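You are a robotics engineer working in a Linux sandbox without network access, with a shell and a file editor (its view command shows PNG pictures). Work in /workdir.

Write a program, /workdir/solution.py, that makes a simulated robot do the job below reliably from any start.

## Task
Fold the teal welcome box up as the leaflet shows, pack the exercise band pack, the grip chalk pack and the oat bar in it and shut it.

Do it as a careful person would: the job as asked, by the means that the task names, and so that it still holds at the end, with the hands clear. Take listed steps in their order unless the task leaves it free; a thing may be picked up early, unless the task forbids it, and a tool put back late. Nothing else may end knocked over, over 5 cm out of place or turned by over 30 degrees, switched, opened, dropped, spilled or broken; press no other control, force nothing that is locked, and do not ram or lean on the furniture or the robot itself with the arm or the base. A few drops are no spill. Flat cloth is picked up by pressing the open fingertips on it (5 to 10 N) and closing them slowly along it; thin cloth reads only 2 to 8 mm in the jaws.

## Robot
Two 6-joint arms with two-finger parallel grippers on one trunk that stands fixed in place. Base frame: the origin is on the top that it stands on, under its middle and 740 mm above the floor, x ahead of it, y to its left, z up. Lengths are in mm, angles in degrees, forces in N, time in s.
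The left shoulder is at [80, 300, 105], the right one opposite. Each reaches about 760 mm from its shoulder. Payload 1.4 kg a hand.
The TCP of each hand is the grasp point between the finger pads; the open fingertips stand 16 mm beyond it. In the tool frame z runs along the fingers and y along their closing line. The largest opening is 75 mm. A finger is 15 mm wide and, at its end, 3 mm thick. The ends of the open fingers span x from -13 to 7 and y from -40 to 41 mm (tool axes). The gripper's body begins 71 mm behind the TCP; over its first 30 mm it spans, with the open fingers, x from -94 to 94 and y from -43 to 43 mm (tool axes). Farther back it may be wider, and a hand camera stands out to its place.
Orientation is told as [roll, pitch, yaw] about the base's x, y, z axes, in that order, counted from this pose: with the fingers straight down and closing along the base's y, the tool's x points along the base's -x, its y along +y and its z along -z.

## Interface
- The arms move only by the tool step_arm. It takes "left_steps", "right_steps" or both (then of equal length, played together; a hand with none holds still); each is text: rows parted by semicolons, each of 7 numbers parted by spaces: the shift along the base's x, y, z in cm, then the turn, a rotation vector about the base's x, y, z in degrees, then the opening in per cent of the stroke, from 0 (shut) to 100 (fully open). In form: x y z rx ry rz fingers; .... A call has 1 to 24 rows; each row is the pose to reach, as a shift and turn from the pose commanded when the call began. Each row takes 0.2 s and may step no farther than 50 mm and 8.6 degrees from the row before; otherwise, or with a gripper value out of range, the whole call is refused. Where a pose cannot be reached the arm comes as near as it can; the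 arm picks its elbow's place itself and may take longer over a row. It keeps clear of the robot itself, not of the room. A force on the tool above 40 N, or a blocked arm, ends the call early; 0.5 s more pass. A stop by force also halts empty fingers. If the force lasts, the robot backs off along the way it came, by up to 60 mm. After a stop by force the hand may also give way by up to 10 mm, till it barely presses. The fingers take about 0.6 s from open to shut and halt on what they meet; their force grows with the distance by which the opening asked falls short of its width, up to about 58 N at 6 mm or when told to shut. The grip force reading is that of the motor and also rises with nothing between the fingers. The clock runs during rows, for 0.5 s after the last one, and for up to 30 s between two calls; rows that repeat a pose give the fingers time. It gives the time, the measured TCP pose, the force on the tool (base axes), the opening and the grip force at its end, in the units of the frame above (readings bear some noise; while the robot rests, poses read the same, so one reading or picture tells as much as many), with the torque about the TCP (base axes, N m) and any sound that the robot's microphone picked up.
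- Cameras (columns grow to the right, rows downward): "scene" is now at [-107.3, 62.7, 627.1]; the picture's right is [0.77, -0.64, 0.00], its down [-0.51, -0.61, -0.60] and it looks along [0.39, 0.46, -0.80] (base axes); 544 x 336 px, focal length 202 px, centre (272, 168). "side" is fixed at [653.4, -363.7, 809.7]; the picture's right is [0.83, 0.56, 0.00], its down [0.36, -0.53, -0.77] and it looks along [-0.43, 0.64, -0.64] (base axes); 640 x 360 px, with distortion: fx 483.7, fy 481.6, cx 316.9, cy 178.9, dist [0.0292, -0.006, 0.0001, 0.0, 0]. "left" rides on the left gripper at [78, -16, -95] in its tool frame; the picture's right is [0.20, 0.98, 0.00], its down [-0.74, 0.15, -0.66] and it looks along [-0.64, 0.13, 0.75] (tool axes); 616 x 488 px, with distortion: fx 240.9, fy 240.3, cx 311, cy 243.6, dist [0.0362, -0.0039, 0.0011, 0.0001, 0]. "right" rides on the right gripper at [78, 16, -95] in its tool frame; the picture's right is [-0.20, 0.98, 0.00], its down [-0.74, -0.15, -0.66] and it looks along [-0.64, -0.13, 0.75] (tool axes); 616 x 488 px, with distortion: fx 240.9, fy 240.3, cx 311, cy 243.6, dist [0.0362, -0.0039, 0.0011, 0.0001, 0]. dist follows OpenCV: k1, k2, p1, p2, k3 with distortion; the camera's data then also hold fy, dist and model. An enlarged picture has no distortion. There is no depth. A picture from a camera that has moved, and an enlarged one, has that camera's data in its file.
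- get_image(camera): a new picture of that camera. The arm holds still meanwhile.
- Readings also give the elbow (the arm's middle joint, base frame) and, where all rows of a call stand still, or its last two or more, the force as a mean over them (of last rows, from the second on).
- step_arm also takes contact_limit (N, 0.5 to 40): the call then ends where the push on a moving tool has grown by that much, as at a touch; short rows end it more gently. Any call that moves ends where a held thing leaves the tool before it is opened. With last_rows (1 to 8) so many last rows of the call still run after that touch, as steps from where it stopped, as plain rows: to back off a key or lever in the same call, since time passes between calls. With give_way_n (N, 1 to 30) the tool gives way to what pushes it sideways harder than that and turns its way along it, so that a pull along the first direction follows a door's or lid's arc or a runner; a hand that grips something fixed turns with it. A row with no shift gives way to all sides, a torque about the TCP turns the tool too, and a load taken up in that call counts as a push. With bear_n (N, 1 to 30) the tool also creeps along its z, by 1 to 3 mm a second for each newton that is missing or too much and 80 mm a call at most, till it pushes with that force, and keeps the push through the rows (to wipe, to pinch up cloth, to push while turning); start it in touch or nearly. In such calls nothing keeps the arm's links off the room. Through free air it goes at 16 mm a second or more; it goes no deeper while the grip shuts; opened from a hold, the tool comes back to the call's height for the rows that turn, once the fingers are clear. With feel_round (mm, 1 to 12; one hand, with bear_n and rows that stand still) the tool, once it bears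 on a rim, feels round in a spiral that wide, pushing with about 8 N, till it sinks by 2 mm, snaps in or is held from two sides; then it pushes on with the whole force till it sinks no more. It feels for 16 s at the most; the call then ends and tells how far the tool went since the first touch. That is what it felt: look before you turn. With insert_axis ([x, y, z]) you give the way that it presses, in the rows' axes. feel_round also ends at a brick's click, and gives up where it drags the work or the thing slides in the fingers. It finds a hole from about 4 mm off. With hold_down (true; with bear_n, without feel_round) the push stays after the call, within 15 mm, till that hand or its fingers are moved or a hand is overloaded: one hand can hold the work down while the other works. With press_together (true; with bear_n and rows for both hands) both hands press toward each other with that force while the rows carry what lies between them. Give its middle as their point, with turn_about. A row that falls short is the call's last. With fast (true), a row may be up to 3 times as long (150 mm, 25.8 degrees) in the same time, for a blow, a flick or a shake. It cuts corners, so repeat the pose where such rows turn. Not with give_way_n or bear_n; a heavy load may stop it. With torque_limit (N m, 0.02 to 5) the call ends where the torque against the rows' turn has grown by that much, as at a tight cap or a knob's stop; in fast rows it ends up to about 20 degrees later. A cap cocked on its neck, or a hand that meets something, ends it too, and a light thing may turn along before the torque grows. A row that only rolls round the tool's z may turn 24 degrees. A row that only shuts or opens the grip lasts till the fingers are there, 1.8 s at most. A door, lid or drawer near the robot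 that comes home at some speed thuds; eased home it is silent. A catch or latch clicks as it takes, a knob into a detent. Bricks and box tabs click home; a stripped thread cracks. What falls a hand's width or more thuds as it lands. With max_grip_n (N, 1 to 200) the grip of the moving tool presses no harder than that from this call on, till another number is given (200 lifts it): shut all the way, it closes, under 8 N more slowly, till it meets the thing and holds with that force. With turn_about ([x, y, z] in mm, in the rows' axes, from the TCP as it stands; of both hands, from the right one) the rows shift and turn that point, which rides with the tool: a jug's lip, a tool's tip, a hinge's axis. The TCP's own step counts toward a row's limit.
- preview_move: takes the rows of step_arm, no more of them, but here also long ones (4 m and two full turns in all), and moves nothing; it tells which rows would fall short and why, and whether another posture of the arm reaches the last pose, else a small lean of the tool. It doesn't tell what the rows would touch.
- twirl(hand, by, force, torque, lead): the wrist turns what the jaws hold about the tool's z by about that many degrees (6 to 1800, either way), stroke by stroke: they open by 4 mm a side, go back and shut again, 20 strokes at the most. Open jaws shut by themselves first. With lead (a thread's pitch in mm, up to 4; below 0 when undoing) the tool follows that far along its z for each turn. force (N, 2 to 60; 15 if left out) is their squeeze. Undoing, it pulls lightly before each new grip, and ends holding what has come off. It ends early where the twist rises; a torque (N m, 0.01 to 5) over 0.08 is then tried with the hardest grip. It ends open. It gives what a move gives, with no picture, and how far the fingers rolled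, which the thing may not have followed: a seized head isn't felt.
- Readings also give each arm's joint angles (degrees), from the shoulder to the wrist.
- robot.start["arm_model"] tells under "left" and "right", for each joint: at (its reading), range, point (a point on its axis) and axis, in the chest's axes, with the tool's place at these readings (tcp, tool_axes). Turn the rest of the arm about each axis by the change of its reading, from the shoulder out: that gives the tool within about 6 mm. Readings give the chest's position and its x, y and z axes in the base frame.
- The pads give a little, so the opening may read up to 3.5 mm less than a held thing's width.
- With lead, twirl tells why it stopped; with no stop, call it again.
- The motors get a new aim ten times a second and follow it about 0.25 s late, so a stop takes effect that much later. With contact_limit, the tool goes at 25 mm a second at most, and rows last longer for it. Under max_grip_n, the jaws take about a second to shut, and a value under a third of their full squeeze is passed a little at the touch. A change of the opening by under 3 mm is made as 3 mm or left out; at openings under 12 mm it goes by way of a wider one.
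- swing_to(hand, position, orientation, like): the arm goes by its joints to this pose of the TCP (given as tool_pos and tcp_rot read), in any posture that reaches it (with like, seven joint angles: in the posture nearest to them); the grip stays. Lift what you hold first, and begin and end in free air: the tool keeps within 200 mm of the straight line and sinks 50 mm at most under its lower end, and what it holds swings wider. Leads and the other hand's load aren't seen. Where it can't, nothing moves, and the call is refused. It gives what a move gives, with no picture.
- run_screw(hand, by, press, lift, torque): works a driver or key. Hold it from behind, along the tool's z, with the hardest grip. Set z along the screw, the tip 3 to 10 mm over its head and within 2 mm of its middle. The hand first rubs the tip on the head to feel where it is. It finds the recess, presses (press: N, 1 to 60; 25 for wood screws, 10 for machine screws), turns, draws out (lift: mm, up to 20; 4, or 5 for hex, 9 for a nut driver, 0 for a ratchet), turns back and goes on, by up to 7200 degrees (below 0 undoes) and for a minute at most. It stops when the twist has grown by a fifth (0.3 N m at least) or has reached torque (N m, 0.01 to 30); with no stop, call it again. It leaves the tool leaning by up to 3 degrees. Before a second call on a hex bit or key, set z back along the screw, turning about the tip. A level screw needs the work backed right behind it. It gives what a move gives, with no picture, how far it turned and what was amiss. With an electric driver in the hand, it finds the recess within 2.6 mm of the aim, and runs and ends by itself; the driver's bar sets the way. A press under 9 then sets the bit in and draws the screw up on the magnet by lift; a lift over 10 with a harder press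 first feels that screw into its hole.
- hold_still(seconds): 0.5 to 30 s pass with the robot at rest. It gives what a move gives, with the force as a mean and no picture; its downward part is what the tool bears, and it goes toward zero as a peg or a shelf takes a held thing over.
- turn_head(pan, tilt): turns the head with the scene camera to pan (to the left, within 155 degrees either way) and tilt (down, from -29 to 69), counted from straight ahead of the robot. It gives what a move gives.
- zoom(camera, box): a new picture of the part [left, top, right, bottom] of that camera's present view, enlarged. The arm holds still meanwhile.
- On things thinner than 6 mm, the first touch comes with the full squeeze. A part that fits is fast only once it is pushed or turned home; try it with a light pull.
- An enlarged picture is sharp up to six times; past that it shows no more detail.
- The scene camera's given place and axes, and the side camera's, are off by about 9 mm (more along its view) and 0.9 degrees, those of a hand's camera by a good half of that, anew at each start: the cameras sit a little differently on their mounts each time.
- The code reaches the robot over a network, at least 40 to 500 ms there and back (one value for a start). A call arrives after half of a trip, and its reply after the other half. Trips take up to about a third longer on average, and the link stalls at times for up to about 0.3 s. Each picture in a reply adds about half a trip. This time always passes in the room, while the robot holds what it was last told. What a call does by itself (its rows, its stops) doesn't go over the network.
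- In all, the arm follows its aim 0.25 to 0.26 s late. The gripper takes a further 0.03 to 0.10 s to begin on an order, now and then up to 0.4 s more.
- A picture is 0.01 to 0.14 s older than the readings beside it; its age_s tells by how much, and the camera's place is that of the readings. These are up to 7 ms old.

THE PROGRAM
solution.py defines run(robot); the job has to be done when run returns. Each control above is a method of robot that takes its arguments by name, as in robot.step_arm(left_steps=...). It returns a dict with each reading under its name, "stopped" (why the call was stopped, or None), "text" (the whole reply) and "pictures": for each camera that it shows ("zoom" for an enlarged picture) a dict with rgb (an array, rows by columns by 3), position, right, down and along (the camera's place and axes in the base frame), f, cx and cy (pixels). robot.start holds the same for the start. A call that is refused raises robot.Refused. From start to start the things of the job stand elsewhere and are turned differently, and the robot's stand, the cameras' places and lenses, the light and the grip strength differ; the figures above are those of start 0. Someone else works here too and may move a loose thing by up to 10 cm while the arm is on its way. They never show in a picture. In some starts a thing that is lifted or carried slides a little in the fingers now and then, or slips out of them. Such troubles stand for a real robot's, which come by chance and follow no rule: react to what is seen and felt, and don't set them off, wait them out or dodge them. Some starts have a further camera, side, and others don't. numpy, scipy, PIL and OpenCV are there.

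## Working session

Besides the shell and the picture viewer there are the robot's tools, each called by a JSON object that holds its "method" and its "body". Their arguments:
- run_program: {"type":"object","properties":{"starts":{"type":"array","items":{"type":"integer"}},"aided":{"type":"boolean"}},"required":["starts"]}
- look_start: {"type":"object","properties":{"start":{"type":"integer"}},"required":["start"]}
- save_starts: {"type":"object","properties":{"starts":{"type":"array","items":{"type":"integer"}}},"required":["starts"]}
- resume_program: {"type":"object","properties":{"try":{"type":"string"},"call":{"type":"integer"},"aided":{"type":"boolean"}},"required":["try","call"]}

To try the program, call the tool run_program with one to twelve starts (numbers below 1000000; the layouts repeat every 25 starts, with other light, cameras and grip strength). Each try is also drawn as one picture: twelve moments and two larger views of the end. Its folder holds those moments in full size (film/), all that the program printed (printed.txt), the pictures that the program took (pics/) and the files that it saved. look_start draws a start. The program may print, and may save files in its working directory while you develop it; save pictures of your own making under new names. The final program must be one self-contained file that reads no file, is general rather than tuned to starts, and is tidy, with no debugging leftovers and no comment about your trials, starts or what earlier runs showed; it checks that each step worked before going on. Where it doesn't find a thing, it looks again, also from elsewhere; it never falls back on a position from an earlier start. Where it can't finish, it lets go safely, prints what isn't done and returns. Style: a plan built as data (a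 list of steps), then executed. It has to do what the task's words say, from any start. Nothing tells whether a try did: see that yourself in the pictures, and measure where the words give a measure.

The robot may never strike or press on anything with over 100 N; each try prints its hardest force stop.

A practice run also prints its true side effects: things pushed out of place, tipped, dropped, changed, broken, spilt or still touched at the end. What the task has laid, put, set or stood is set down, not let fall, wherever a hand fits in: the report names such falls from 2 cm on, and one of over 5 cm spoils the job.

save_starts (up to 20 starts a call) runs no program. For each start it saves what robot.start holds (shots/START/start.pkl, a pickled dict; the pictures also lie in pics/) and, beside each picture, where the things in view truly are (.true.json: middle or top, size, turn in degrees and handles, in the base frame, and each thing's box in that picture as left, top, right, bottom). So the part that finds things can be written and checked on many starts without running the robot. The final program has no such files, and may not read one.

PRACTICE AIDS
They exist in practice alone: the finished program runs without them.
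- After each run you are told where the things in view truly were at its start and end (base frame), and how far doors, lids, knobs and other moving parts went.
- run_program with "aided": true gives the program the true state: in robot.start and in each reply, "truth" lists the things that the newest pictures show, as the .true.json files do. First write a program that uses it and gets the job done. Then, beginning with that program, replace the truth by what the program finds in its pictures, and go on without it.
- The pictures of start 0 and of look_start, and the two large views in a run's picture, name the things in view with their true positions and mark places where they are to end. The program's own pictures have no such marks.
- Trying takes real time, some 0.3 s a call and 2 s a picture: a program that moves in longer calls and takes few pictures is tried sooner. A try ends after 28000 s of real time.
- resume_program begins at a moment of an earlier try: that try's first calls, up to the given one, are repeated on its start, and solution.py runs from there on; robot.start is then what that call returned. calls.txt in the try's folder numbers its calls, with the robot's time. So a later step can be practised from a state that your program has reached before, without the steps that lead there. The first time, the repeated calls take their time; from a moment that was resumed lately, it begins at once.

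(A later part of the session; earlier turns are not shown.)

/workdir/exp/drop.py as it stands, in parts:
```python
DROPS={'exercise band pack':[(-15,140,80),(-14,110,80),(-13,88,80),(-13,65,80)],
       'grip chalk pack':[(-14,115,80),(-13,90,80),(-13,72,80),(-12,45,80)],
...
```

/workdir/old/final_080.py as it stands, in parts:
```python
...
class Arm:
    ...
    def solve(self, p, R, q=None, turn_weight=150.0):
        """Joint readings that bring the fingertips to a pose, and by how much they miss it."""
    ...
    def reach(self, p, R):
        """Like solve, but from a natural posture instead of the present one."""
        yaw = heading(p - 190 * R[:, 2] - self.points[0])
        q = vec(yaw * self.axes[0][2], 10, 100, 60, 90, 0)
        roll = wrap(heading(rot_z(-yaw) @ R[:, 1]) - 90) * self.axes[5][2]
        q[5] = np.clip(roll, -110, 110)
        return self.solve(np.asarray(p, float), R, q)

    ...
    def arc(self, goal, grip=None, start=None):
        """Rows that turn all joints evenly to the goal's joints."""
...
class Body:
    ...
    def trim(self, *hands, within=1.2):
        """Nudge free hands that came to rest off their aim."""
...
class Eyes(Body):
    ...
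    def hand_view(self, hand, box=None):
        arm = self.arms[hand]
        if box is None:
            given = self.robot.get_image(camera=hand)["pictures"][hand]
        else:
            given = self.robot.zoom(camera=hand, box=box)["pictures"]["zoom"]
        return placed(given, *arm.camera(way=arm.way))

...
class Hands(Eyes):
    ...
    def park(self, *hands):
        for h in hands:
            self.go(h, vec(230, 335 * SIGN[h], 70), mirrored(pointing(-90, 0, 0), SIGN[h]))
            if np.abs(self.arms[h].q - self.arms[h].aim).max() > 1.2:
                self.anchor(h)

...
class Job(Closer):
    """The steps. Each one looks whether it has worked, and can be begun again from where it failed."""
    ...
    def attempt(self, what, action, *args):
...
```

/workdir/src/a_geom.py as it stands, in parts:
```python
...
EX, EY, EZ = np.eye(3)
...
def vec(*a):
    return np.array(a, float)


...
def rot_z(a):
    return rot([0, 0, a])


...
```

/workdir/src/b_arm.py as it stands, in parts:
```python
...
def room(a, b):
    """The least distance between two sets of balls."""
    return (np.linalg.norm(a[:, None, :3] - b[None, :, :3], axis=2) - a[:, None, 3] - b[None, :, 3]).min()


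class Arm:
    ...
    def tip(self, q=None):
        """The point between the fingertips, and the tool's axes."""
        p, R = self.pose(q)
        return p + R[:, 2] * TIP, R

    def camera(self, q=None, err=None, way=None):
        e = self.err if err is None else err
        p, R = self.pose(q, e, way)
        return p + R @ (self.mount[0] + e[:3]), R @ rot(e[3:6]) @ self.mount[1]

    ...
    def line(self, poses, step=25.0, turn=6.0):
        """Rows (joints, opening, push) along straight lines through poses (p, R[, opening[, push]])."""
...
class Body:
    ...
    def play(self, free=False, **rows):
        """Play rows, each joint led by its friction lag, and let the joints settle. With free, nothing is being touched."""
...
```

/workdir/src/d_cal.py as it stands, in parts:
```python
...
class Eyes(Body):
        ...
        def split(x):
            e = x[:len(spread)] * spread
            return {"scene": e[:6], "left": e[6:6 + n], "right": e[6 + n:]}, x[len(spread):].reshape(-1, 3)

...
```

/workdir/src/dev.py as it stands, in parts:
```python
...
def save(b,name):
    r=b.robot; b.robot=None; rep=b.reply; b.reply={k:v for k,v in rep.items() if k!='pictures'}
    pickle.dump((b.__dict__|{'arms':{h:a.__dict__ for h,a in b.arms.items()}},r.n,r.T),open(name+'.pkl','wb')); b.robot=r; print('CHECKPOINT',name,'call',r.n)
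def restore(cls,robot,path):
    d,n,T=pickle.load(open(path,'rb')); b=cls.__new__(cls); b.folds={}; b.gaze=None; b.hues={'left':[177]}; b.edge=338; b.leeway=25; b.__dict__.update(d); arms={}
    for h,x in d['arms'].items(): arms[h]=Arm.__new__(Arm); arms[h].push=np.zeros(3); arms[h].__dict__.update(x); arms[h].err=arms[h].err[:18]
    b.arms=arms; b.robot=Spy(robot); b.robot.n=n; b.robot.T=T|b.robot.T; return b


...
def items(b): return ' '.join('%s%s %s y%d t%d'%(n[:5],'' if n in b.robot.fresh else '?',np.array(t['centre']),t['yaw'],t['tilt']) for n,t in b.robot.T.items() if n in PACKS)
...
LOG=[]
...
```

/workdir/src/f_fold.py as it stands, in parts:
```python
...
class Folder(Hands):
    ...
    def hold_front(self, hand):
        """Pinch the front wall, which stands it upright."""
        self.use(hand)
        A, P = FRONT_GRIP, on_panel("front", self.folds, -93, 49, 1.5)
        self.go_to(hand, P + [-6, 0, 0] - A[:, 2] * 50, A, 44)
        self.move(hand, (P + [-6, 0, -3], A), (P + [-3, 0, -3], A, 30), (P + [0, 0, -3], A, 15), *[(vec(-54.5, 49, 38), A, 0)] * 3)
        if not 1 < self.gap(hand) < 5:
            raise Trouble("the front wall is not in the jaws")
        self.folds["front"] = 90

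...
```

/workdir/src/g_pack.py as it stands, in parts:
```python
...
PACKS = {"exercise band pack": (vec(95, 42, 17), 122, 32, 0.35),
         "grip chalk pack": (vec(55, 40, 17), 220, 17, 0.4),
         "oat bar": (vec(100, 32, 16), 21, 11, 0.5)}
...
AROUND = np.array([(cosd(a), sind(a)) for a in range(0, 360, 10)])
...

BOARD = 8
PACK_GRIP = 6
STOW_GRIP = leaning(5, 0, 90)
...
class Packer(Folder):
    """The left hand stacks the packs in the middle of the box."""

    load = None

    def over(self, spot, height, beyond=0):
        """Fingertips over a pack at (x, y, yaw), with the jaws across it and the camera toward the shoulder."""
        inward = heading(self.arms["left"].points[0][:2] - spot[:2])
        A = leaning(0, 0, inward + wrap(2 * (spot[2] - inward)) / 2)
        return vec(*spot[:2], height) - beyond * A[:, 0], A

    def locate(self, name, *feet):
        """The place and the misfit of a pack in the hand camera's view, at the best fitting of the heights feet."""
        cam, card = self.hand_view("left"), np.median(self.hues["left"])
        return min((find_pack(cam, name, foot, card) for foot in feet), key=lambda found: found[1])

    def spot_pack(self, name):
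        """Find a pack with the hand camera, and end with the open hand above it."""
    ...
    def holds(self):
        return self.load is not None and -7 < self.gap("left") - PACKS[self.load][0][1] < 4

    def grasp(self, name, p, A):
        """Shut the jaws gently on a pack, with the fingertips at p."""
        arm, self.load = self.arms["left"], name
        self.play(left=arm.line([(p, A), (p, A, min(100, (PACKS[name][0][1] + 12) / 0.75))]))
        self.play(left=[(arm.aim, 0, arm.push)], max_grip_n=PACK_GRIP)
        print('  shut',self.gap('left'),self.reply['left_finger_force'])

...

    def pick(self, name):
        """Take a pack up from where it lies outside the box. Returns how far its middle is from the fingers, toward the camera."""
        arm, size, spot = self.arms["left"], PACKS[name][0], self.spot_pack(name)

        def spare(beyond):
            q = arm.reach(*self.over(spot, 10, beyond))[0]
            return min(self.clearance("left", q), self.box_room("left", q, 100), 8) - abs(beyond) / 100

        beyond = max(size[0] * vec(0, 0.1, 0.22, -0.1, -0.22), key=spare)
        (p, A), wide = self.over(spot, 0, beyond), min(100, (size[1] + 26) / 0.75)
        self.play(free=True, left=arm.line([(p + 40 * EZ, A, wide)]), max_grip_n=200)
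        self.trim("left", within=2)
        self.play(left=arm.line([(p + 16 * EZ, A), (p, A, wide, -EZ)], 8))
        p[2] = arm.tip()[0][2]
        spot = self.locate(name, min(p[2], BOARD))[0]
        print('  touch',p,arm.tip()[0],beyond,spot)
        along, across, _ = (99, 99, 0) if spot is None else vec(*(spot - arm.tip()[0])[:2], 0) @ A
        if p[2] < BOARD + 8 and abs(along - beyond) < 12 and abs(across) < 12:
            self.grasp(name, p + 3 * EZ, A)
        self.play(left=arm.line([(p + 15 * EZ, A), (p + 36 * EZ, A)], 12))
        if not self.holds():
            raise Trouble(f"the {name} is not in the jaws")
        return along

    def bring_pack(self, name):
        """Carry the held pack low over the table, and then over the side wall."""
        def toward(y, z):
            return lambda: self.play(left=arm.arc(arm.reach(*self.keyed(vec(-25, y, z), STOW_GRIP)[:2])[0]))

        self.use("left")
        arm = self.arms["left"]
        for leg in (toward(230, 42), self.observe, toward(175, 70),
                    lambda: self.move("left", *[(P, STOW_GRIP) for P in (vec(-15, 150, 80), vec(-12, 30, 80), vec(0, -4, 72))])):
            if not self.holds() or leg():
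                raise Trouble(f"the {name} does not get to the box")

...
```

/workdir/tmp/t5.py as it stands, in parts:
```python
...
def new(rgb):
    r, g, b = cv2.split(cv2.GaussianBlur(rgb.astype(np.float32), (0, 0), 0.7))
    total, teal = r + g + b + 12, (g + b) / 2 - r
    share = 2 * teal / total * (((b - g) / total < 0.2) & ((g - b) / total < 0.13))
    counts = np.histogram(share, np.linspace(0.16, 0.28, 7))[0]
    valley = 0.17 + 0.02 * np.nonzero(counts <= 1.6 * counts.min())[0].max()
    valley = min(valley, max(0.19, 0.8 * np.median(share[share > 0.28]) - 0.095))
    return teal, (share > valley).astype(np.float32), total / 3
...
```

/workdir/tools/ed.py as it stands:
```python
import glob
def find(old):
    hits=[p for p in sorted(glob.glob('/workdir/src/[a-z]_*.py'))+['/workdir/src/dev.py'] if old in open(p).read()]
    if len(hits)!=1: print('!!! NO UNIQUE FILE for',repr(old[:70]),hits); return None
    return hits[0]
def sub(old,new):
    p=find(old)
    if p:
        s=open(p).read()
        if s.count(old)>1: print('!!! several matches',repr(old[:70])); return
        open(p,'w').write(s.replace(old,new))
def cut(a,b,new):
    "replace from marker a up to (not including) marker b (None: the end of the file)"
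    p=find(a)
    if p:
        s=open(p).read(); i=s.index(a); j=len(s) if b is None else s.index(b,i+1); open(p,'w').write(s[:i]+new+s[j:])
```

View /workdir/tmp/m.png

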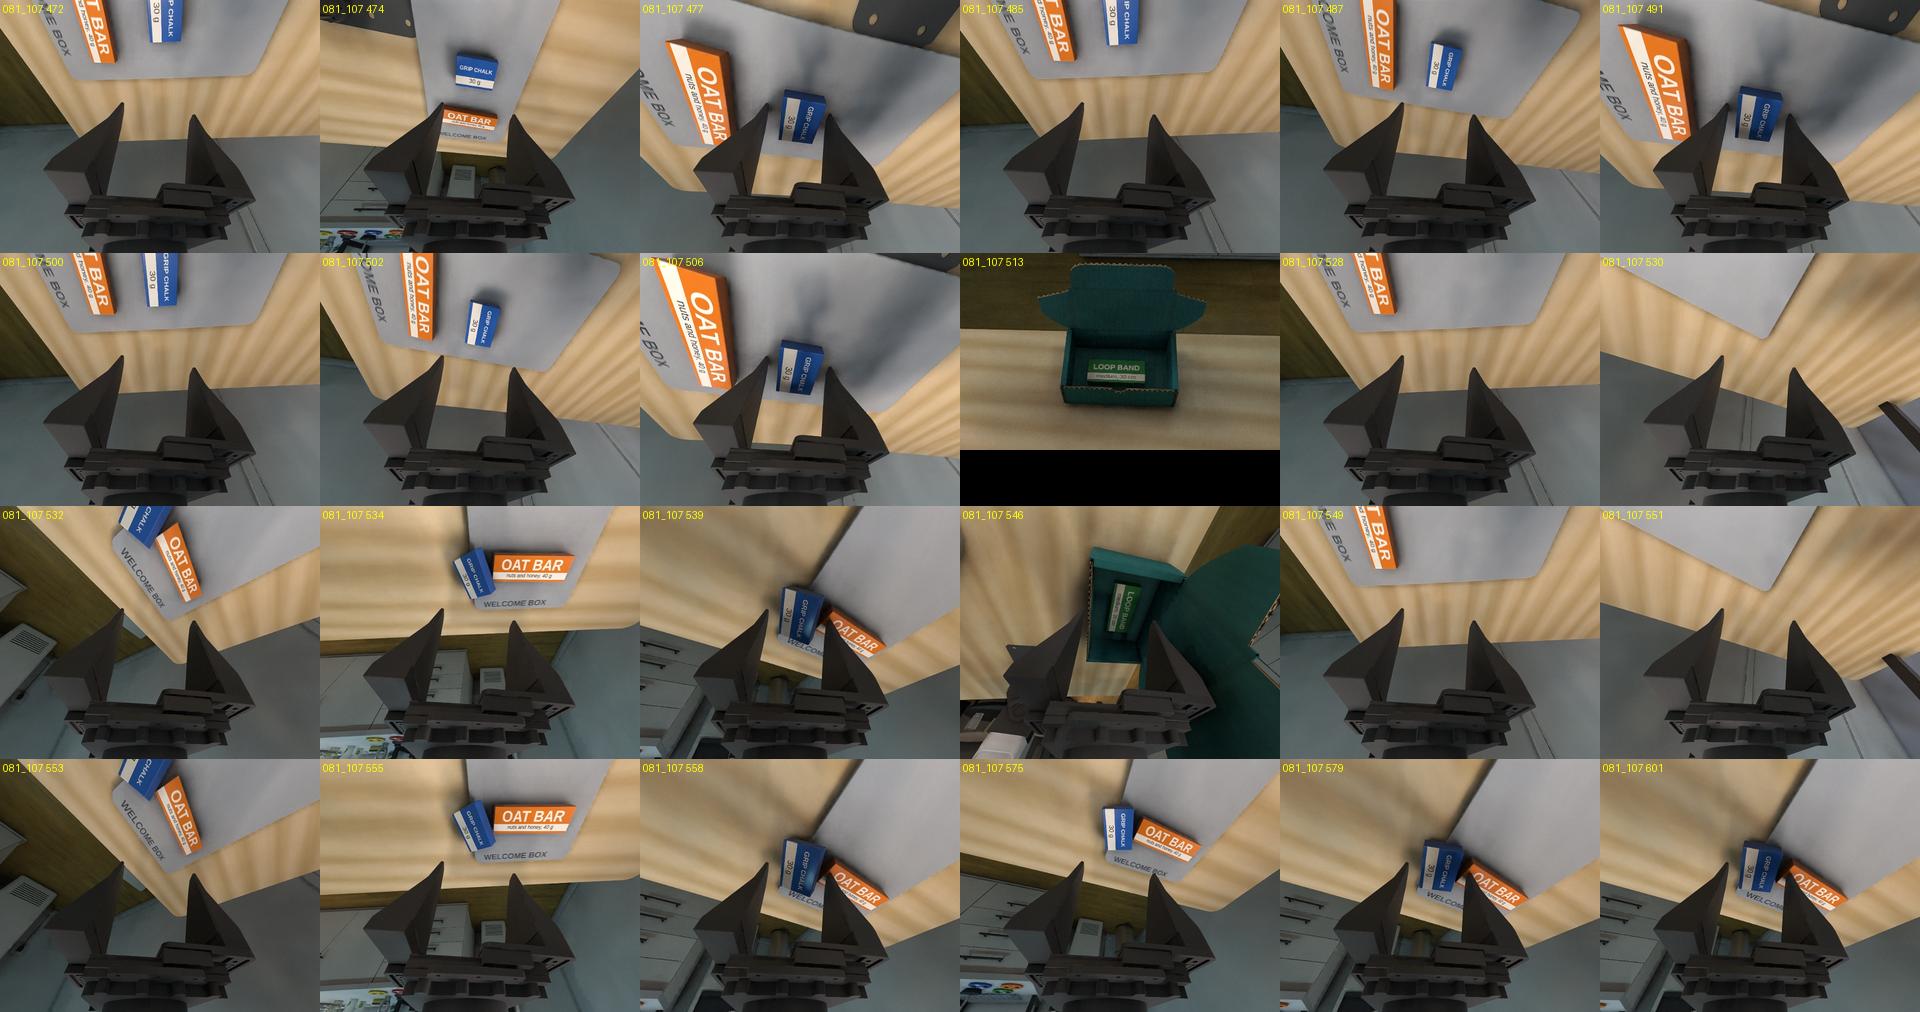

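```bash
cd /workdir && for d in runs/0{67,68,71,75,77,78,79,80,81}_start*; do n=$(grep -c "^Could not pack" $d/printed.txt); [ "$n" != 0 ] && echo "$d: $(grep "^Could not pack" $d/printed.txt | sed 's/.*: the //; s/exercise //; s/grip //; s/ pack//; s/is not in the jaws/J/; s/does not get to the box/C/' | tr '\n' ' ')"; done; echo; cat exp/drop.py exp/full2.py mk.sh final.sh; grep -n -i -B3 -A3 "left the tool\|leaves\|slip" runs/077_start72/printed.txt runs/068_start29/printed.txt runs/068_start30/printed.txt | cut -c1-220 | head -40
```

```text
runs/068_start29: chalk C. 
runs/068_start30: chalk J. 
runs/068_start33: chalk J. 
runs/068_start37: oat bar C. oat bar is not to be seen. oat bar is not to be seen. oat bar is not to be seen. oat bar is not to be seen. 
runs/071_start48: chalk J. left arm does not reach [ 176. -112.   84.]. chalk J. 
runs/075_start72: band C. band C. band C. band does not lie flat in the box. 
runs/077_start33: chalk J. 
runs/078_start77: chalk J. 
runs/078_start79: band J. 
runs/078_start81: chalk C. 
runs/078_start84: oat bar J. 
runs/080_start96: chalk J. 
runs/080_start98: chalk J. 
runs/081_start104: oat bar J. 
runs/081_start107: chalk J. chalk J. chalk C. chalk J. chalk J. chalk J. chalk J. chalk J. 

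DROPS={'exercise band pack':[(-15,140,80),(-14,110,80),(-13,88,80),(-13,65,80)],
       'grip chalk pack':[(-14,115,80),(-13,90,80),(-13,72,80),(-12,45,80)],
       'oat bar':[(-15,145,80),(-14,115,80),(-13,90,80),(-13,65,80),(-12,35,80)]}
def item(b,name):
    b.close_up(b.to_base(0,60,30),220); t=b.robot.T[name]; c=rot_z(-b.box[2])@(np.array(t['centre'])-[*b.robot.T['box']['centre'][:2],0])
    return '%s%s y%d t%d'%('' if name in b.robot.fresh else '?',c,t['yaw'],t['tilt'])
def run(robot):
    b=restore(Job,robot,'/workdir/runs/068_start37/s8.pkl'); out=[]
    for name,drops in DROPS.items():
        floor = 3 + sum(PACKS[n][0][2] for n in list(PACKS)[:list(PACKS).index(name)])
        b.attempt(name,Job.put_in,name)
        for P in drops:
            print('STEP 99 drop',name,P)
            b.park('left'); b.bring_box(90); middle=b.see_packed(name,floor)[0]
            if middle is None: out.append('lost'); break
            b.regrip(name,middle,floor); b.move('left',(vec(0,-4,80),STOW_GRIP),(vec(*P),STOW_GRIP))
            if not b.holds(): out.append('slipped')
            a=b.arms['left']; b.play(left=[(a.aim,90,a.push)]*2,max_grip_n=200); b.load=None; b.back_off()
            line='%s %s fell %s'%(name[:4],P[1],item(b,name)); n=len(LOG); first=[True]
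            def again(job,name):
                if first: first.pop(); raise Trouble('dropped')
                Job.put_in(job,name)
            ok=b.attempt(name,again,name)
            out.append(line+' -> %s %s %s'%(ok,item(b,name),[l[-16:] for l in LOG[n+1:]])); print(out[-1])
            if not ok: break
        if not ok: break
    print(' '*3000); print('\n'.join(out))
def run(robot):
    devrun(robot, verbose=(12,15))
#!/bin/bash
cd /workdir; cat src/[a-z]_*.py src/dev.py "$@" > solution.py && python3 -m py_compile solution.py
#!/bin/bash
cd /workdir
cat src/[a-z]_*.py | grep -vP '^\s*(if least < 0: )?((look|seen|failed)\(self|print\((?!f?"))' > ${1:-solution.py}
python3 -m py_compile ${1:-solution.py}
runs/077_start72/printed.txt-99-    roll 119 #302 l[-8.2 66.7 33.5] F[-1.7  2.3  1.3] g56.0 
runs/077_start72/printed.txt-100-    roll 134 #303 l[-8.1 70.4 24.5] F[-0.7  2.4  1.2] g47.3 
runs/077_start72/printed.txt-101-    roll 149 #304 l[-7.3 74.  19.5] F[-1.2  2.8  0.8] g33.5 
runs/077_start72/printed.txt:102:STOP call 305 stopped in row 5 (left hand): the held thing left the tool; the commanded pose is now the 
runs/077_start72/printed.txt-103-    roll 164 #307 l[-6.4 80.3 17.9] F[-4.9  2.4 11.4] g21.2 
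runs/077_start72/printed.txt-104-    roll 180 #308 l[-7.2 83.5 18.1] F[-4.   6.4  8.2] g12.8 
runs/077_start72/printed.txt-105-    squeeze 0 #309 l[-6.8 85.1 17.5] F[-1.9  4.6  5.9] g8.5 
--
runs/077_start72/printed.txt-133-    roll 119 #360 r[-7.9 66.9 33.8] F[-0.5  2.1  0.4] g55.6 
runs/077_start72/printed.txt-134-    roll 134 #361 r[-9.  70.  23.6] F[-0.   1.8  0.6] g47.0 
runs/077_start72/printed.txt-135-    roll 149 #362 r[-8.8 72.8 18.6] F[-0.7  2.1  1.6] g35.5 
runs/077_start72/printed.txt:136:STOP call 363 stopped in row 4 (right hand): the held thing left the tool; the commanded pose is now the
runs/077_start72/printed.txt-137-    roll 164 #365 r[-7.6 79.2 17. ] F[-5.3  5.   5.5] g21.2 
runs/077_start72/printed.txt-138-    roll 180 #366 r[-7.8 83.4 16.7] F[-2.9  3.9  4.1] g10.4 
runs/077_start72/printed.txt-139-    squeeze 0 #367 r[-6.2 85.4 16. ] F[-0.3  4.7  2.4] g8.6 
--
runs/068_start29/printed.txt-127-    roll 119 #351 r[-7.7 68.5 34.9] F[0.2 1.7 1.2] g55.4 
runs/068_start29/printed.txt-128-    roll 134 #352 r[-8.2 71.8 24.9] F[0.4 2.  0.9] g46.6 
runs/068_start29/printed.txt-129-    roll 149 #353 r[-7.2 74.3 19. ] F[-0.7  2.3  0.9] g35.4 
runs/068_start29/printed.txt:130:STOP call 354 stopped in row 4 (right hand): the held thing left the tool; the commanded pose is now the
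runs/068_start29/printed.txt-131-    roll 164 #356 r[-7.4 80.6  9.9] F[-0.5 -0.2  2.4] g22.2 
runs/068_start29/printed.txt-132-    roll 180 #357 r[-6.5 85.8  9.8] F[-1.1 -0.5  1. ] g9.8 
runs/068_start29/printed.txt-133-    squeeze 0 #358 r[-7.3 86.2  9.3] F[-0.7  3.7 -1. ] g8.5 
--
runs/068_start29/printed.txt-164-  touch [142.9 559.6   6.5] [140.7 555.9   6.5] 0.0 (array([144. , 558.8, 106.6]), np.float64(0.9717324601233635))
runs/068_start29/printed.txt-165-  shut 39.8 6.2
runs/068_start29/printed.txt-166-exerc [256.   6.  12.] y-90 t0 grip  [145. 560.  48.] y107 t0 oat b [224. 586.  16.] y105 t0
runs/068_start29/printed.txt:167:STOP call 428 stopped in row 7 (left hand): the held thing left the tool; the commanded pose is now the 
runs/068_start29/printed.txt-168-Could not pack the grip chalk pack: the grip chalk pack does not get to the box.
runs/068_start29/printed.txt-169-   TB bring_pack:1587 < put_in:1939 < attempt:1784
runs/068_start29/printed.txt-170-    box 253,4,2 y1 t0 bw=90 fw=90 lbe?=90 lfe?=90 liw?=92 low?=90 lwt?=87 rbe=90 rfe=90 riw=91 row=90 rwt=88 exerc [256.   6.  12.] y-90 t0 grip  [175. 537.  17.] y89 t0 oat b [224. 586. 
--
runs/068_start29/printed.txt-230-    sweep 89 f0.9 s1.00 lag0.1/0.0 #573 l[ 21.7 -16.9 161.1] F[-0.2  0.9  3.9] g57.0 box 251,1,2 y0 t0 bw=91 fw=90 lbe?=90 lfe?=90 liw?=92 llw=103 low?=90 lwt?=87 l=12 rbe=90 rfe=90 riw=9
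runs/068_start29/printed.txt-231-    sweep 112 f0.9 s1.00 lag3.8/0.0 #575 l[ 19.7 -19.5 146.1] F[-0.9  1.3  4. ] g51.0 box 251,1,2 y0 t0 bw=91 fw=90 lbe?=90 lfe?=90 liw?=92 llw=103 low?=90 lwt?=87 l=13 rbe=90 rfe=90 riw=
runs/068_start29/printed.txt-232-    sweep 112 f1.9 s1.00 lag1.4/0.0 #577 l[ 21.2 -19.8 144.2] F[-1.5  0.7  4.6] g51.0 box 251,1,2 y0 t0 bw=91 fw=90 lbe?=90 lfe?=90 liw?=92 llw=103 low?=90 lwt?=87 l=12 rbe=90 rfe=90 riw=
runs/068_start29/printed.txt:233:STOP call 578 stopped in row 5 (left hand): the held thing left the tool; the commanded pose is now the 
runs/068_start29/printed.txt-234-    sweep 17 f2.0 s1.00 lag-6.3/2.8 #580 l[  9.  -21.2 134.4] F[-0.7  1.1  1.7] g41.8 box 251,1,2 y0 t0 bw=91 fw=90 lbe?=90 lfe?=90 liw?=92 llw=103 low?=90 lwt?=87 l=16 rbe=91 rfe=90 riw=
runs/068_start29/printed.txt-235-    sweep 34 f2.0 s1.00 lag-0.5/2.5 #582 l[ -5.  -19.4 121.1] F[-1.3 -1.4  7.4] g41.6 box 251,1,2 y0 t0 bw=91 fw=90 lbe?=90 lfe?=90 liw?=92 llw=103 low?=90 lwt?=87 l=30 rbe=91 rfe=90 riw=
runs/068_start29/printed.txt-236-    sweep 50 f1.9 s1.10 lag3.2/1.5 #584 l[-16.1 -20.  103.5] F[-3.8 -0.7  7.3] g41.8 box 252,1,2 y0 t0 bw?=91 fw=90 lbe?=90 lfe?=90 liw?=92 llw=103 low?=90 lwt=87 l=48 rbe=91 rfe=90 riw=9
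--
```

```bash
cd /workdir && grep -n "    def \|^class " src/d_cal.py src/e_act.py | cut -c1-150; sed -n '/def go(/,/def move(/p' src/e_act.py | head -90; sed -n '/def lay_out/,/^    def [a-z_]*(self.*):$/p' src/d_cal.py src/e_act.py | head -70
```

```text
src/d_cal.py:12:class Eyes(Body):
src/d_cal.py:15:    def __init__(self, robot):
src/d_cal.py:30:    def head_camera(self, given, err=None):
src/d_cal.py:34:    def face(self, point):
src/d_cal.py:43:    def close_up(self, point, half):
src/d_cal.py:51:    def hand_view(self, hand, box=None):
src/d_cal.py:59:    def see_tips(self, hand):
src/d_cal.py:69:    def add_view(self, source, cam, spread=(10, 10, 10, 3, 3, 3)):
src/d_cal.py:83:    def adjust(self):
src/d_cal.py:89:        def split(x):
src/d_cal.py:93:        def miss(x):
src/d_cal.py:118:    def to_base(self, *P):
src/d_cal.py:122:    def find_blank(self):
src/d_cal.py:140:    def match(self, cam, box, spread, guesses):
src/d_cal.py:155:    def observe(self, spread=None, guesses=({},), place=(8, 8, 3), at=(30, 0, 25), half=270):
src/d_cal.py:157:        def fits(box):
src/d_cal.py:169:    def postures(self, hand, count):
src/d_cal.py:191:    def survey(self, hand, count=12):
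src/d_cal.py:210:    def limb_room(self, hand, q, box):
src/d_cal.py:215:    def box_room(self, hand, q, grip):
src/d_cal.py:224:    def route(self, hand, q, grip, margin):
src/d_cal.py:230:        def spare(joints, g):
src/d_cal.py:234:        def routes():
src/d_cal.py:268:    def swing(self, hand, q, grip=None):
src/e_act.py:20:class Hands(Eyes):
src/e_act.py:25:    def go(self, hand, p, R, grip=None):
src/e_act.py:31:    def keyed(self, P, A, gap=None, push=(0, 0, 0)):
src/e_act.py:36:    def felt(self, hand):
src/e_act.py:40:    def move(self, hand, *keys, step=20, **options):
src/e_act.py:44:    def go_to(self, hand, *key):
src/e_act.py:47:    def park(self, *hands):
src/e_act.py:54:    def use(self, hand):
src/e_act.py:58:    def shove(self, goal):
src/e_act.py:60:        def spot(point, t, z=0):
src/e_act.py:64:        def fits(hand, point):
src/e_act.py:88:    def lay_out(self, inside, within):
    def go(self, hand, p, R, grip=None):
        q, miss = self.arms[hand].reach(p, R)
        if miss > 8:
            raise Trouble(f"the {hand} arm does not reach {np.round(p)}")
        self.swing(hand, q, grip)

    def keyed(self, P, A, gap=None, push=(0, 0, 0)):
        """A pose for line, from a key in box axes. While side is -1, keys stand for their mirror image."""
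        mirror, B = vec(1, self.side, 1), rot_z(self.box[2])
        return self.to_base(P * mirror), B @ mirrored(A, self.side), None if gap is None else gap / 0.75, B @ (push * mirror)

    def felt(self, hand):
        """Where the fingertips are, in the axes of keyed."""
        return rot_z(-self.box[2]) @ (self.arms[hand].tip()[0] - [*self.box[:2], 0]) * [1, self.side, 1]

    def move(self, hand, *keys, step=20, **options):
    def lay_out(self, inside, within):
        """Slide the flat blank till it lies along the table's edge, with its middle so far inside of it."""
        for _ in range(12):
            self.find_blank()
            way = vec(self.edge - inside, 36, -90) - self.box
            way[2] = wrap(way[2])
            print(self.box, self.edge, self.robot.angles()[:40])
            if (np.abs(way) < within).all():
                return
            if not any(self.shove(self.box + way * part) for part in (1.1, 1, 0.8, 0.6, 0.4, 0.2)):
                break
            self.park(*HANDS)
        raise Trouble("the flat box does not slide into place")
```

```bash
cd /workdir && sed -n 1,86p src/e_act.py; sed -n 210,290p src/d_cal.py; grep -n "look(\|print(" src/g_pack.py src/i_job.py | cut -c1-200
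```

```text
# ------------------------------------------------------------------- motions

def press_spots():
    """Points of the flat blank that lie well inside its outline."""
    whole = cv2.morphologyEx(np.max(list(MASKS.values()), 0), cv2.MORPH_CLOSE, np.ones((15, 15)))
    inside = cv2.distanceTransform(whole, cv2.DIST_L2, 5) / 2
    return [vec(x, y) for x in range(-80, 250, 20) for y in range(-180, 181, 20) if inside[2 * y + 600, 2 * x + 600] > 22]


PRESS_SPOTS = press_spots()


def mirrored(A, side):
    """Tool axes as given, or for side -1 their mirror image."""
    return vec(1, side, 1)[:, None] * A * vec(1, side, 1)


class Hands(Eyes):
    """The basic motions."""

    side = 1

    def go(self, hand, p, R, grip=None):
        q, miss = self.arms[hand].reach(p, R)
        if miss > 8:
            raise Trouble(f"the {hand} arm does not reach {np.round(p)}")
        self.swing(hand, q, grip)

    def keyed(self, P, A, gap=None, push=(0, 0, 0)):
        """A pose for line, from a key in box axes. While side is -1, keys stand for their mirror image."""
        mirror, B = vec(1, self.side, 1), rot_z(self.box[2])
        return self.to_base(P * mirror), B @ mirrored(A, self.side), None if gap is None else gap / 0.75, B @ (push * mirror)

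    def felt(self, hand):
        """Where the fingertips are, in the axes of keyed."""
        return rot_z(-self.box[2]) @ (self.arms[hand].tip()[0] - [*self.box[:2], 0]) * [1, self.side, 1]

    def move(self, hand, *keys, step=20, **options):
        """Go along straight lines through keys: fingertips, axes and, if given, gap and push."""
        return self.play(**{hand: self.arms[hand].line([self.keyed(*key) for key in keys], step)}, **options)

    def go_to(self, hand, *key):
        self.go(hand, *self.keyed(*key)[:3])

    def park(self, *hands):
        for h in hands:
            self.go(h, vec(230, 335 * SIGN[h], 70), mirrored(pointing(-90, 0, 0), SIGN[h]))
            if np.abs(self.arms[h].q - self.arms[h].aim).max() > 1.2:
                print('ANCHOR',h,self.arms[h].q - self.arms[h].aim)
                self.anchor(h)

    def use(self, hand):
        """Take keys as meant for the left hand, and mirror them for the right."""
        self.side = SIGN[hand]

    def shove(self, goal):
        """Press the flat blank with both hands and slide it to goal (x, y, yaw), if two good spots to press are found."""
        def spot(point, t, z=0):
            x, y, yaw = self.box + (goal - self.box) * t
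            return rot_z(yaw) @ vec(*point, 0) + [x, y, z]

        def fits(hand, point):
            ways = [spot(point, t) for t in np.linspace(0, 1, 5)]
            return all(125 < x < self.edge - 33 and np.hypot(x - 60, y - 300 * SIGN[hand]) > 200 and -130 < y * SIGN[hand] < 400 for x, y, _ in ways)

        pairs = [(a, b) for a, b in product(*([p for p in PRESS_SPOTS if fits(h, p)] for h in HANDS))
                 if min((spot(a, t) - spot(b, t))[1] for t in (0, 1)) > 130 and np.linalg.norm(a - b) > 170]
        if not pairs:
            return False
        points = dict(zip(HANDS, max(pairs, key=lambda pair: np.linalg.norm(pair[0] - pair[1]))))
        n = int(max(np.linalg.norm(spot(p, 1) - spot(p, 0)) for p in points.values()) / 14) + 1
        axes = {h: mirrored(pointing(-90, 14, 0), SIGN[h]) for h in HANDS}
        for h in HANDS:
            self.go(h, spot(points[h], 0, 35), axes[h], 0)
        self.play(**{h: self.arms[h].line([(spot(p, 0, 10), axes[h]), (spot(p, 0, 1), axes[h], 0, -6 * EZ)], 8) for h, p in points.items()})
        for k in range(0, n, 4):
            rows = {}
            for h, p in points.items():
                z, ts = self.arms[h].tip()[0][2], np.arange(k + 1, min(k + 4, n) + 1) / n
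                rows[h] = self.arms[h].line([(spot(p, t, z), axes[h], 0, 4 * unit(spot(p, t) - spot(p, t - 0.01)) - 7 * EZ) for t in ts])
            if self.play(**rows):
                break
        self.play(**{h: self.arms[h].line([(p, axes[h]), (p + EZ * 50, axes[h])]) for h in HANDS for p in [self.arms[h].tip()[0]]})
        return True
    def limb_room(self, hand, q, box):
        """Room between a wrist and forearm at joints q and a box that stands at (x, y, yaw)."""
        own, limbs = self.arms[hand].spheres(q)
        return card_room((np.vstack([own[-2:], limbs[-4:]])[:, :3] - [*box[:2], 0]) @ rot_z(box[2]), self.folds) - 36

    def box_room(self, hand, q, grip):
        """Room between an arm at joints q and the box or the table."""
        p, R = self.arms[hand].tip(q)
        points = hand_points(hand, 0.75 * grip) @ R.T + p
        least = np.where(points[:, 0] < (self.edge or np.inf) + 8, points[:, 2], 99).min()
        if self.box is None:
            return least
        return min(least, card_room((points - [*self.box[:2], 0]) @ rot_z(self.box[2]), self.folds), self.limb_room(hand, q, self.box))

    def route(self, hand, q, grip, margin):
        """Rows to joints q, arched as far as it takes to stay clear of the box and the robot, and by margin of the joints' ends."""
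        arm, ways = self.arms[hand], []
        ends = [(arm.tip(joints)[0], self.box_room(hand, joints, g) - 2) for joints, g in ((arm.aim, arm.grip), (q, grip))]
        tight = min(15, *(self.clearance(hand, joints) - 1 for joints in (q, arm.aim)))

        def spare(joints, g):
            wanted = min(self.leeway, *(max(free, min(12, free + np.linalg.norm(arm.tip(joints)[0] - p) / 4)) for p, free in ends))
            return min(self.box_room(hand, joints, g) - wanted, self.clearance(hand, joints) - tight)

        def routes():
            drawn = [np.r_[joints[0], 5, 100, 72, 90, joints[5]] for joints in (arm.aim, q)]
            tucked = (q + arm.aim) / 2
            tucked[1:5] = 25, 72, 80, 90
            lifts = [vec(-back, out * SIGN[hand], up) for back, up, out in LIFTS]
            raised = [[arm.solve(p + lift, R, joints, 40.0)[0] for joints in (arm.aim, q) for p, R in [arm.tip(joints)]] for lift in lifts]
            yield [arm.aim, q]
            for via, (first, last) in product(([], [tucked], drawn), raised):
                yield [arm.aim, first, *via, last, q]
            rng = np.random.default_rng(0)
            for _ in range(250):
                via = np.clip((q + arm.aim) / 2 + rng.normal(0, [25, 20, 25, 25, 20, 30]), arm.lo, arm.hi)
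                if spare(via, max(grip, arm.grip)) > 0:
                    yield [arm.aim, raised[rng.integers(len(lifts))][0], via, raised[rng.integers(len(lifts))][1], q]

        for stations in routes():
            stations[1:-1] = [np.clip(joints, arm.lo + margin, arm.hi - margin) for joints in stations[1:-1]]
            way = [row[0] for a, b in zip(stations, stations[1:]) for row in arm.arc(b, None, a)]
            rows = [(joints, arm.grip if k < len(way) // 2 else grip, np.zeros(3)) for k, joints in enumerate(way)]
            least = np.inf
            for k, (a, b) in enumerate(zip([arm.aim] + way, way)):
                wide = max(row[1] for row in rows[max(0, k - 3):k + 1])
                least = min(least, spare((a + b) / 2, wide), spare(b, wide))
                if ways and least < max(w[0] for w in ways):
                    break
            ways.append((least, rows))
            if least >= 0:
                break
        least, rows = max(ways, key=lambda way: way[0])
        if least < 0: print('  tight swing', hand, least, [e[1] for e in ends], tight)
        if least < -10:
            raise Trouble(f"the {hand} arm finds no free way")
        return rows

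    def swing(self, hand, q, grip=None):
        """Go to joints q through free air. A way that the arm cannot follow is planned anew from where it ended."""
        arm = self.arms[hand]
        grip = arm.grip if grip is None else grip
        for margin in (4, 8, 12):
            stopped = self.play(free=True, **{hand: self.route(hand, q, grip, margin)})
            (p, R), (goal, A) = arm.tip(), arm.tip(q)
            if not stopped or np.linalg.norm(goal - p) < 15 and np.linalg.norm(rotvec(A @ R.T)) < 6:
                return
            print('  SWING cut',hand,margin,stopped,goal-p)
            if stopped != "out of reach" and "held thing" not in stopped:
                break
            self.anchor(hand)
        raise Trouble(f"the {hand} arm is held up on its way")
src/g_pack.py:86:                    print('  pack',name,spot,round(misfit,1))
src/g_pack.py:99:        print('  shut',self.gap('left'),self.reply['left_finger_force'])
src/g_pack.py:121:        print('  touch',p,arm.tip()[0],beyond,spot)
src/g_pack.py:146:        look(self,'over',['left'])
src/g_pack.py:148:        look(self,'down',['left'])
src/g_pack.py:151:        look(self,'open',['left'])
src/g_pack.py:164:        print('  packed',name,middle,spot,misfit,np.median(self.hues['left']),items(self))
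src/i_job.py:32:                print(f"Could not {what}: {trouble}.")
src/i_job.py:66:        print(hand, len(self.views), 'moved', self.places[-1] - self.places[-2], self.arms[hand].err, self.robot.angles())
src/i_job.py:120:        print('  ear',angle,self.robot.angles())
src/i_job.py:199:            print(items(self))
src/i_job.py:274:            print("Not done: " + "; ".join(what for what, *_ in PLAN[k:]) + ".")
src/i_job.py:276:    print("The box is folded, packed and shut.")
```

```bash
cd /workdir && python3 - <<'E'
from PIL import Image
import glob
fs=sorted(glob.glob('runs/081_start107/film/*.png')); print([f.split('/')[-1] for f in fs][-8:])
a=[Image.open(f).convert('RGB') for f in (sorted(glob.glob('runs/081_start107/pics/000_scene.png'))+[f for f in fs if '/11_' in f])[:3]]
W=sum(i.width for i in a); im=Image.new('RGB',(W,max(i.height for i in a))); x=0
for i in a: im.paste(i,(x,0)); x+=i.width
im.save('tmp/m.png'); print(im.size)
E
```

```text
['04_207s.png', '05_300s.png', '06_455s.png', '07_634s.png', '08_781s.png', '09_976s.png', '10_1144s.png', '11_1354s.png']
(1184, 400)
```

View /workdir/tmp/m.png

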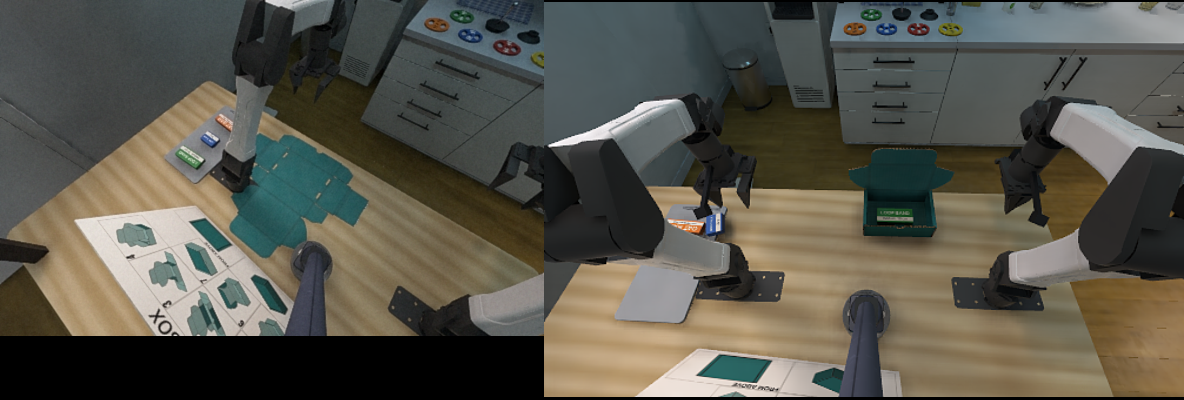

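```bash
cd /workdir && cat > tmp/e.py <<'E'
from ed import *
sub('src/g_pack.py','''BOARD = 8
''','''def footprint(name, spot):
    """Balls that roughly fill a pack at (x, y, yaw)."""
    length, width, _ = PACKS[name][0]
    return np.array([[*(spot + rot_z(spot[2]) @ EX * t * (length - width))[:2], 0, width / 2] for t in (-0.5, 0, 0.5)])


BOARD = 8
''')
sub('src/g_pack.py','''    load = None
''','''    load = None       # the pack in the jaws
    missed = None     # where the jaws last failed to take a pack
''')
sub('src/g_pack.py','''    def pick(self, name):
        """Take a pack up from where it lies outside the box. Returns how far its middle is from the fingers, toward the camera."""
        arm, size, spot = self.arms["left"], PACKS[name][0], self.spot_pack(name)
''','''    def slide_free(self, name, spot):
        """Press a fingertip on a pack and slide it away from the others, toward the open table."""
        arm, seen = self.arms["left"], {n: self.locate(n, BOARD) for n in PACKS if n != name}
        near = np.vstack([[*arm.points[0][:2], 0, 125], *(footprint(n, at) for n, (at, misfit) in seen.items() if misfit < 12)])

        def merit(way):
            free = sum(min(25, room(footprint(name, spot + part * way), near)) for part in (0.5, 1))
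            return free - 0.3 * np.linalg.norm((spot + way)[:2] - (self.edge - 80, 350))

        way = max((40 * vec(x, y, 0) for x, y in AROUND if spot[0] + 40 * x < self.edge - 50), key=merit)
        p, A = self.over(spot, 0)
        for z in range(60, 5, -5):
            self.play(left=arm.line([(p + z * EZ, A, 0)]))
            if arm.tip()[0][2] > z + 4:
                break
        print('  slide',name,spot,way,'top',arm.tip()[0][2],seen)
        for part in np.linspace(0, 1, 5)[1:]:
            self.play(left=arm.line([(p + part * way + arm.tip()[0][2] * EZ, A, 0, way / 20 - 4 * EZ)], 5))
        self.play(left=arm.line([(p + way + arm.tip()[0][2] * EZ, A), (p + way + 65 * EZ, A)]))

    def pick(self, name):
        """Take a pack up from where it lies outside the box. Returns how far its middle is from the fingers, toward the camera."""
        arm, size, spot = self.arms["left"], PACKS[name][0], self.spot_pack(name)
        if self.missed is not None and np.linalg.norm((spot - self.missed)[:2]) < 15:
            self.slide_free(name, spot)
            spot = self.spot_pack(name)
''')
E
./py tmp/e.py; sed -n '/    def pick/,/return along/p' src/g_pack.py; grep -n "CHECKPOINT s8" runs/079_start8*/printed.txt runs/077_start*/printed.txt; grep -h "^exerc" runs/079_start81/printed.txt runs/077_start33/printed.txt runs/077_start55/printed.txt| cut -c1-150 | head
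```

```text
    def pick(self, name):
        """Take a pack up from where it lies outside the box. Returns how far its middle is from the fingers, toward the camera."""
        arm, size, spot = self.arms["left"], PACKS[name][0], self.spot_pack(name)

        def spare(beyond):
            q = arm.reach(*self.over(spot, 10, beyond))[0]
            return min(self.clearance("left", q), self.box_room("left", q, 100), 8) - abs(beyond) / 100

        beyond = max(size[0] * vec(0, 0.1, 0.22, -0.1, -0.22), key=spare)
        (p, A), wide = self.over(spot, 0, beyond), min(100, (size[1] + 26) / 0.75)
        self.play(free=True, left=arm.line([(p + 40 * EZ, A, wide)]), max_grip_n=200)
        self.trim("left", within=2)
        self.play(left=arm.line([(p + 16 * EZ, A), (p, A, wide, -EZ)], 8))
        p[2] = arm.tip()[0][2]
        spot = self.locate(name, min(p[2], BOARD))[0]
        print('  touch',p,arm.tip()[0],beyond,spot)
        along, across, _ = (99, 99, 0) if spot is None else vec(*(spot - arm.tip()[0])[:2], 0) @ A
        if p[2] < BOARD + 8 and abs(along - beyond) < 12 and abs(across) < 12:
            self.grasp(name, p + 3 * EZ, A)
        self.play(left=arm.line([(p + 15 * EZ, A), (p + 36 * EZ, A)], 12))
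        if not self.holds():
            raise Trouble(f"the {name} is not in the jaws")
        return along
runs/079_start81/printed.txt:150:CHECKPOINT s8 call 394
runs/079_start84/printed.txt:150:CHECKPOINT s8 call 390
runs/077_start27/printed.txt:159:CHECKPOINT s8 call 405
runs/077_start31/printed.txt:159:CHECKPOINT s8 call 395
runs/077_start33/printed.txt:150:CHECKPOINT s8 call 382
runs/077_start52/printed.txt:147:CHECKPOINT s8 call 383
runs/077_start55/printed.txt:150:CHECKPOINT s8 call 375
runs/077_start72/printed.txt:153:CHECKPOINT s8 call 398
exerc [ 34. 522.  49.] y105 t0 grip  [121. 539.  17.] y101 t0 oat b [205. 555.  16.] y98 t0
exerc [249.   0.  12.] y-91 t0 grip  [120. 542.  48.] y101 t0 oat b [205. 555.  16.] y98 t0
exerc [249.   0.  12.] y-91 t0 grip  [251.  -6.  29.] y-91 t0 oat b [206. 557.  47.] y98 t0
exerc [ 50. 500.  48.] y110 t0 grip  [138. 526.  17.] y106 t0 oat b [220. 549.  16.] y103 t0
exerc [255.   6.  12.] y-89 t0 grip  [134. 538.  49.] y102 t0 oat b [220. 549.  16.] y103 t0
exerc [255.   6.  12.] y-89 t0 grip  [255.   3.  29.] y-90 t0 oat b [221. 548.  48.] y103 t0
exerc [ 11. 560.  47.] y103 t0 grip  [ 99. 573.  17.] y99 t0 oat b [183. 587.  16.] y96 t0
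exerc [247.   5.  12.] y-90 t0 grip  [ 99. 572.  47.] y99 t0 oat b [183. 587.  16.] y96 t0
exerc [247.   5.  12.] y-90 t0 grip  [248.  11.  29.] y-90 t0 oat b [181. 589.  47.] y97 t1Traceback (most recent call last):
  File "/workdir/tmp/e.py", line 2, in <module>
    sub('src/g_pack.py','''BOARD = 8
    ~~~^^^^^^^^^^^^^^^^^^^^^^^^^^^^^
    ''','''def footprint(name, spot):
    ^^^^^^^^^^^^^^^^^^^^^^^^^^^^^^^^^
    ...<5 lines>...
    BOARD = 8
    ^^^^^^^^^
    ''')
    ^^^^
TypeError: sub() takes 2 positional arguments but 3 were given
```

```bash
cd /workdir && cat tools/ed.py | head -20; sed -i "s#sub('src/g_pack.py',#sub(#" tmp/e.py && cat >> tmp/e.py <<'E'
sub('''        spot = self.locate(name, min(p[2], BOARD))[0]
        print('  touch',p,arm.tip()[0],beyond,spot)
        along, across, _ = (99, 99, 0) if spot is None else vec(*(spot - arm.tip()[0])[:2], 0) @ A
        if p[2] < BOARD + 8 and abs(along - beyond) < 12 and abs(across) < 12:
            self.grasp(name, p + 3 * EZ, A)
''','''        now = self.locate(name, min(p[2], BOARD))[0]
        print('  touch',p,arm.tip()[0],beyond,now)
        along, across, _ = (99, 99, 0) if now is None else vec(*(now - arm.tip()[0])[:2], 0) @ A
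        if p[2] < BOARD + 8 and abs(along - beyond) < 12 and abs(across) < 12:
            self.grasp(name, p + 3 * EZ, A)
        self.missed = None if self.holds() else spot
''')
E
./py tmp/e.py && grep -n "missed" src/g_pack.py
```

```text
import glob
def find(old):
    hits=[p for p in sorted(glob.glob('/workdir/src/[a-z]_*.py'))+['/workdir/src/dev.py'] if old in open(p).read()]
    if len(hits)!=1: print('!!! NO UNIQUE FILE for',repr(old[:70]),hits); return None
    return hits[0]
def sub(old,new):
    p=find(old)
    if p:
        s=open(p).read()
        if s.count(old)>1: print('!!! several matches',repr(old[:70])); return
        open(p,'w').write(s.replace(old,new))
def cut(a,b,new):
    "replace from marker a up to (not including) marker b (None: the end of the file)"
    p=find(a)
    if p:
        s=open(p).read(); i=s.index(a); j=len(s) if b is None else s.index(b,i+1); open(p,'w').write(s[:i]+new+s[j:])
66:    missed = None     # where the jaws last failed to take a pack
136:        if self.missed is not None and np.linalg.norm((spot - self.missed)[:2]) < 15:
155:        self.missed = None if self.holds() else spot
```

```bash
cd /workdir && cat > exp/crowd.py <<'E'
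B,C,O=PACKS
CASES=[(C,O,-70,0,70),(C,O,0,38,0),(C,O,0,24,0),(C,O,0,0,0),(C,O,0,0,90),(C,O,25,32,45),
       (B,C,0,42,0),(B,C,0,24,10),(B,C,0,0,0),(B,C,0,0,70),(B,O,0,38,0),(B,O,-20,15,35)]
def pose_of(b,n):
    t=b.robot.T[n]; return vec(*t['centre'][:2],t['yaw'])
def brief(b,n):
    t=b.robot.T[n]; return '%s%s%s y%d t%d'%(n[:4],'' if n in b.robot.fresh else '?',np.array(t['centre']),t['yaw'],t['tilt'])
def put(b,spot,z):
    a=b.arms['left']; p,A=b.over(spot,z); q=a.reach(p+max(0,50-z)*EZ,A)[0]
    b.play(left=a.arc(a.solve(a.tip()[0]*[1,1,0]+55*EZ,a.tip()[1])[0])); b.play(free=True,left=a.arc(q)); b.play(left=a.line([(p,A)],10)); b.trim('left')
    held=b.holds(); b.play(left=[(a.aim,80,a.push)]*2,max_grip_n=200); b.load=None; b.play(left=a.line([(p*[1,1,0]+100*EZ,A)])); b.hand_view('left')
    return held
def run(robot):
    b=restore(Job,robot,'/workdir/runs/077_start33/s8.pkl'); out=[]; last=None
    try:
      for name,mate,u,v,turn in CASES:
        if name!=last:
            if last: put(b,home,12); b.park('left')
            b.attempt(name,Job.pick,name); b.hand_view('left'); home=vec(*b.arms['left'].tip()[0][:2],pose_of(b,name)[2]); last=name
        m=pose_of(b,mate); spot=vec(*(m+rot_z(m[2])@vec(u,v,0))[:2],m[2]+turn)
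        print('STEP 99',name,mate,u,v,turn); held=put(b,spot,42)
        line='%s %s held=%s fell %s %s'%((name[:4],mate[:4]),(u,v,turn),held,brief(b,name),brief(b,mate)); n=len(LOG); b.park('left')
        ok=b.attempt(name,Job.pick,name); b.hand_view('left')
        out.append(line+' -> %s #%d %s %s %s'%(ok,b.robot.n,brief(b,name)[-9:],brief(b,mate),[l[-7:] for l in LOG[n:]])); print(out[-1])
        if not ok: break
    except Exception:
        import traceback; out.append(traceback.format_exc()[-600:])
    print(' '*3000); print('\n'.join(out))
E
./mk.sh exp/crowd.py
```

```text
(no output)
```

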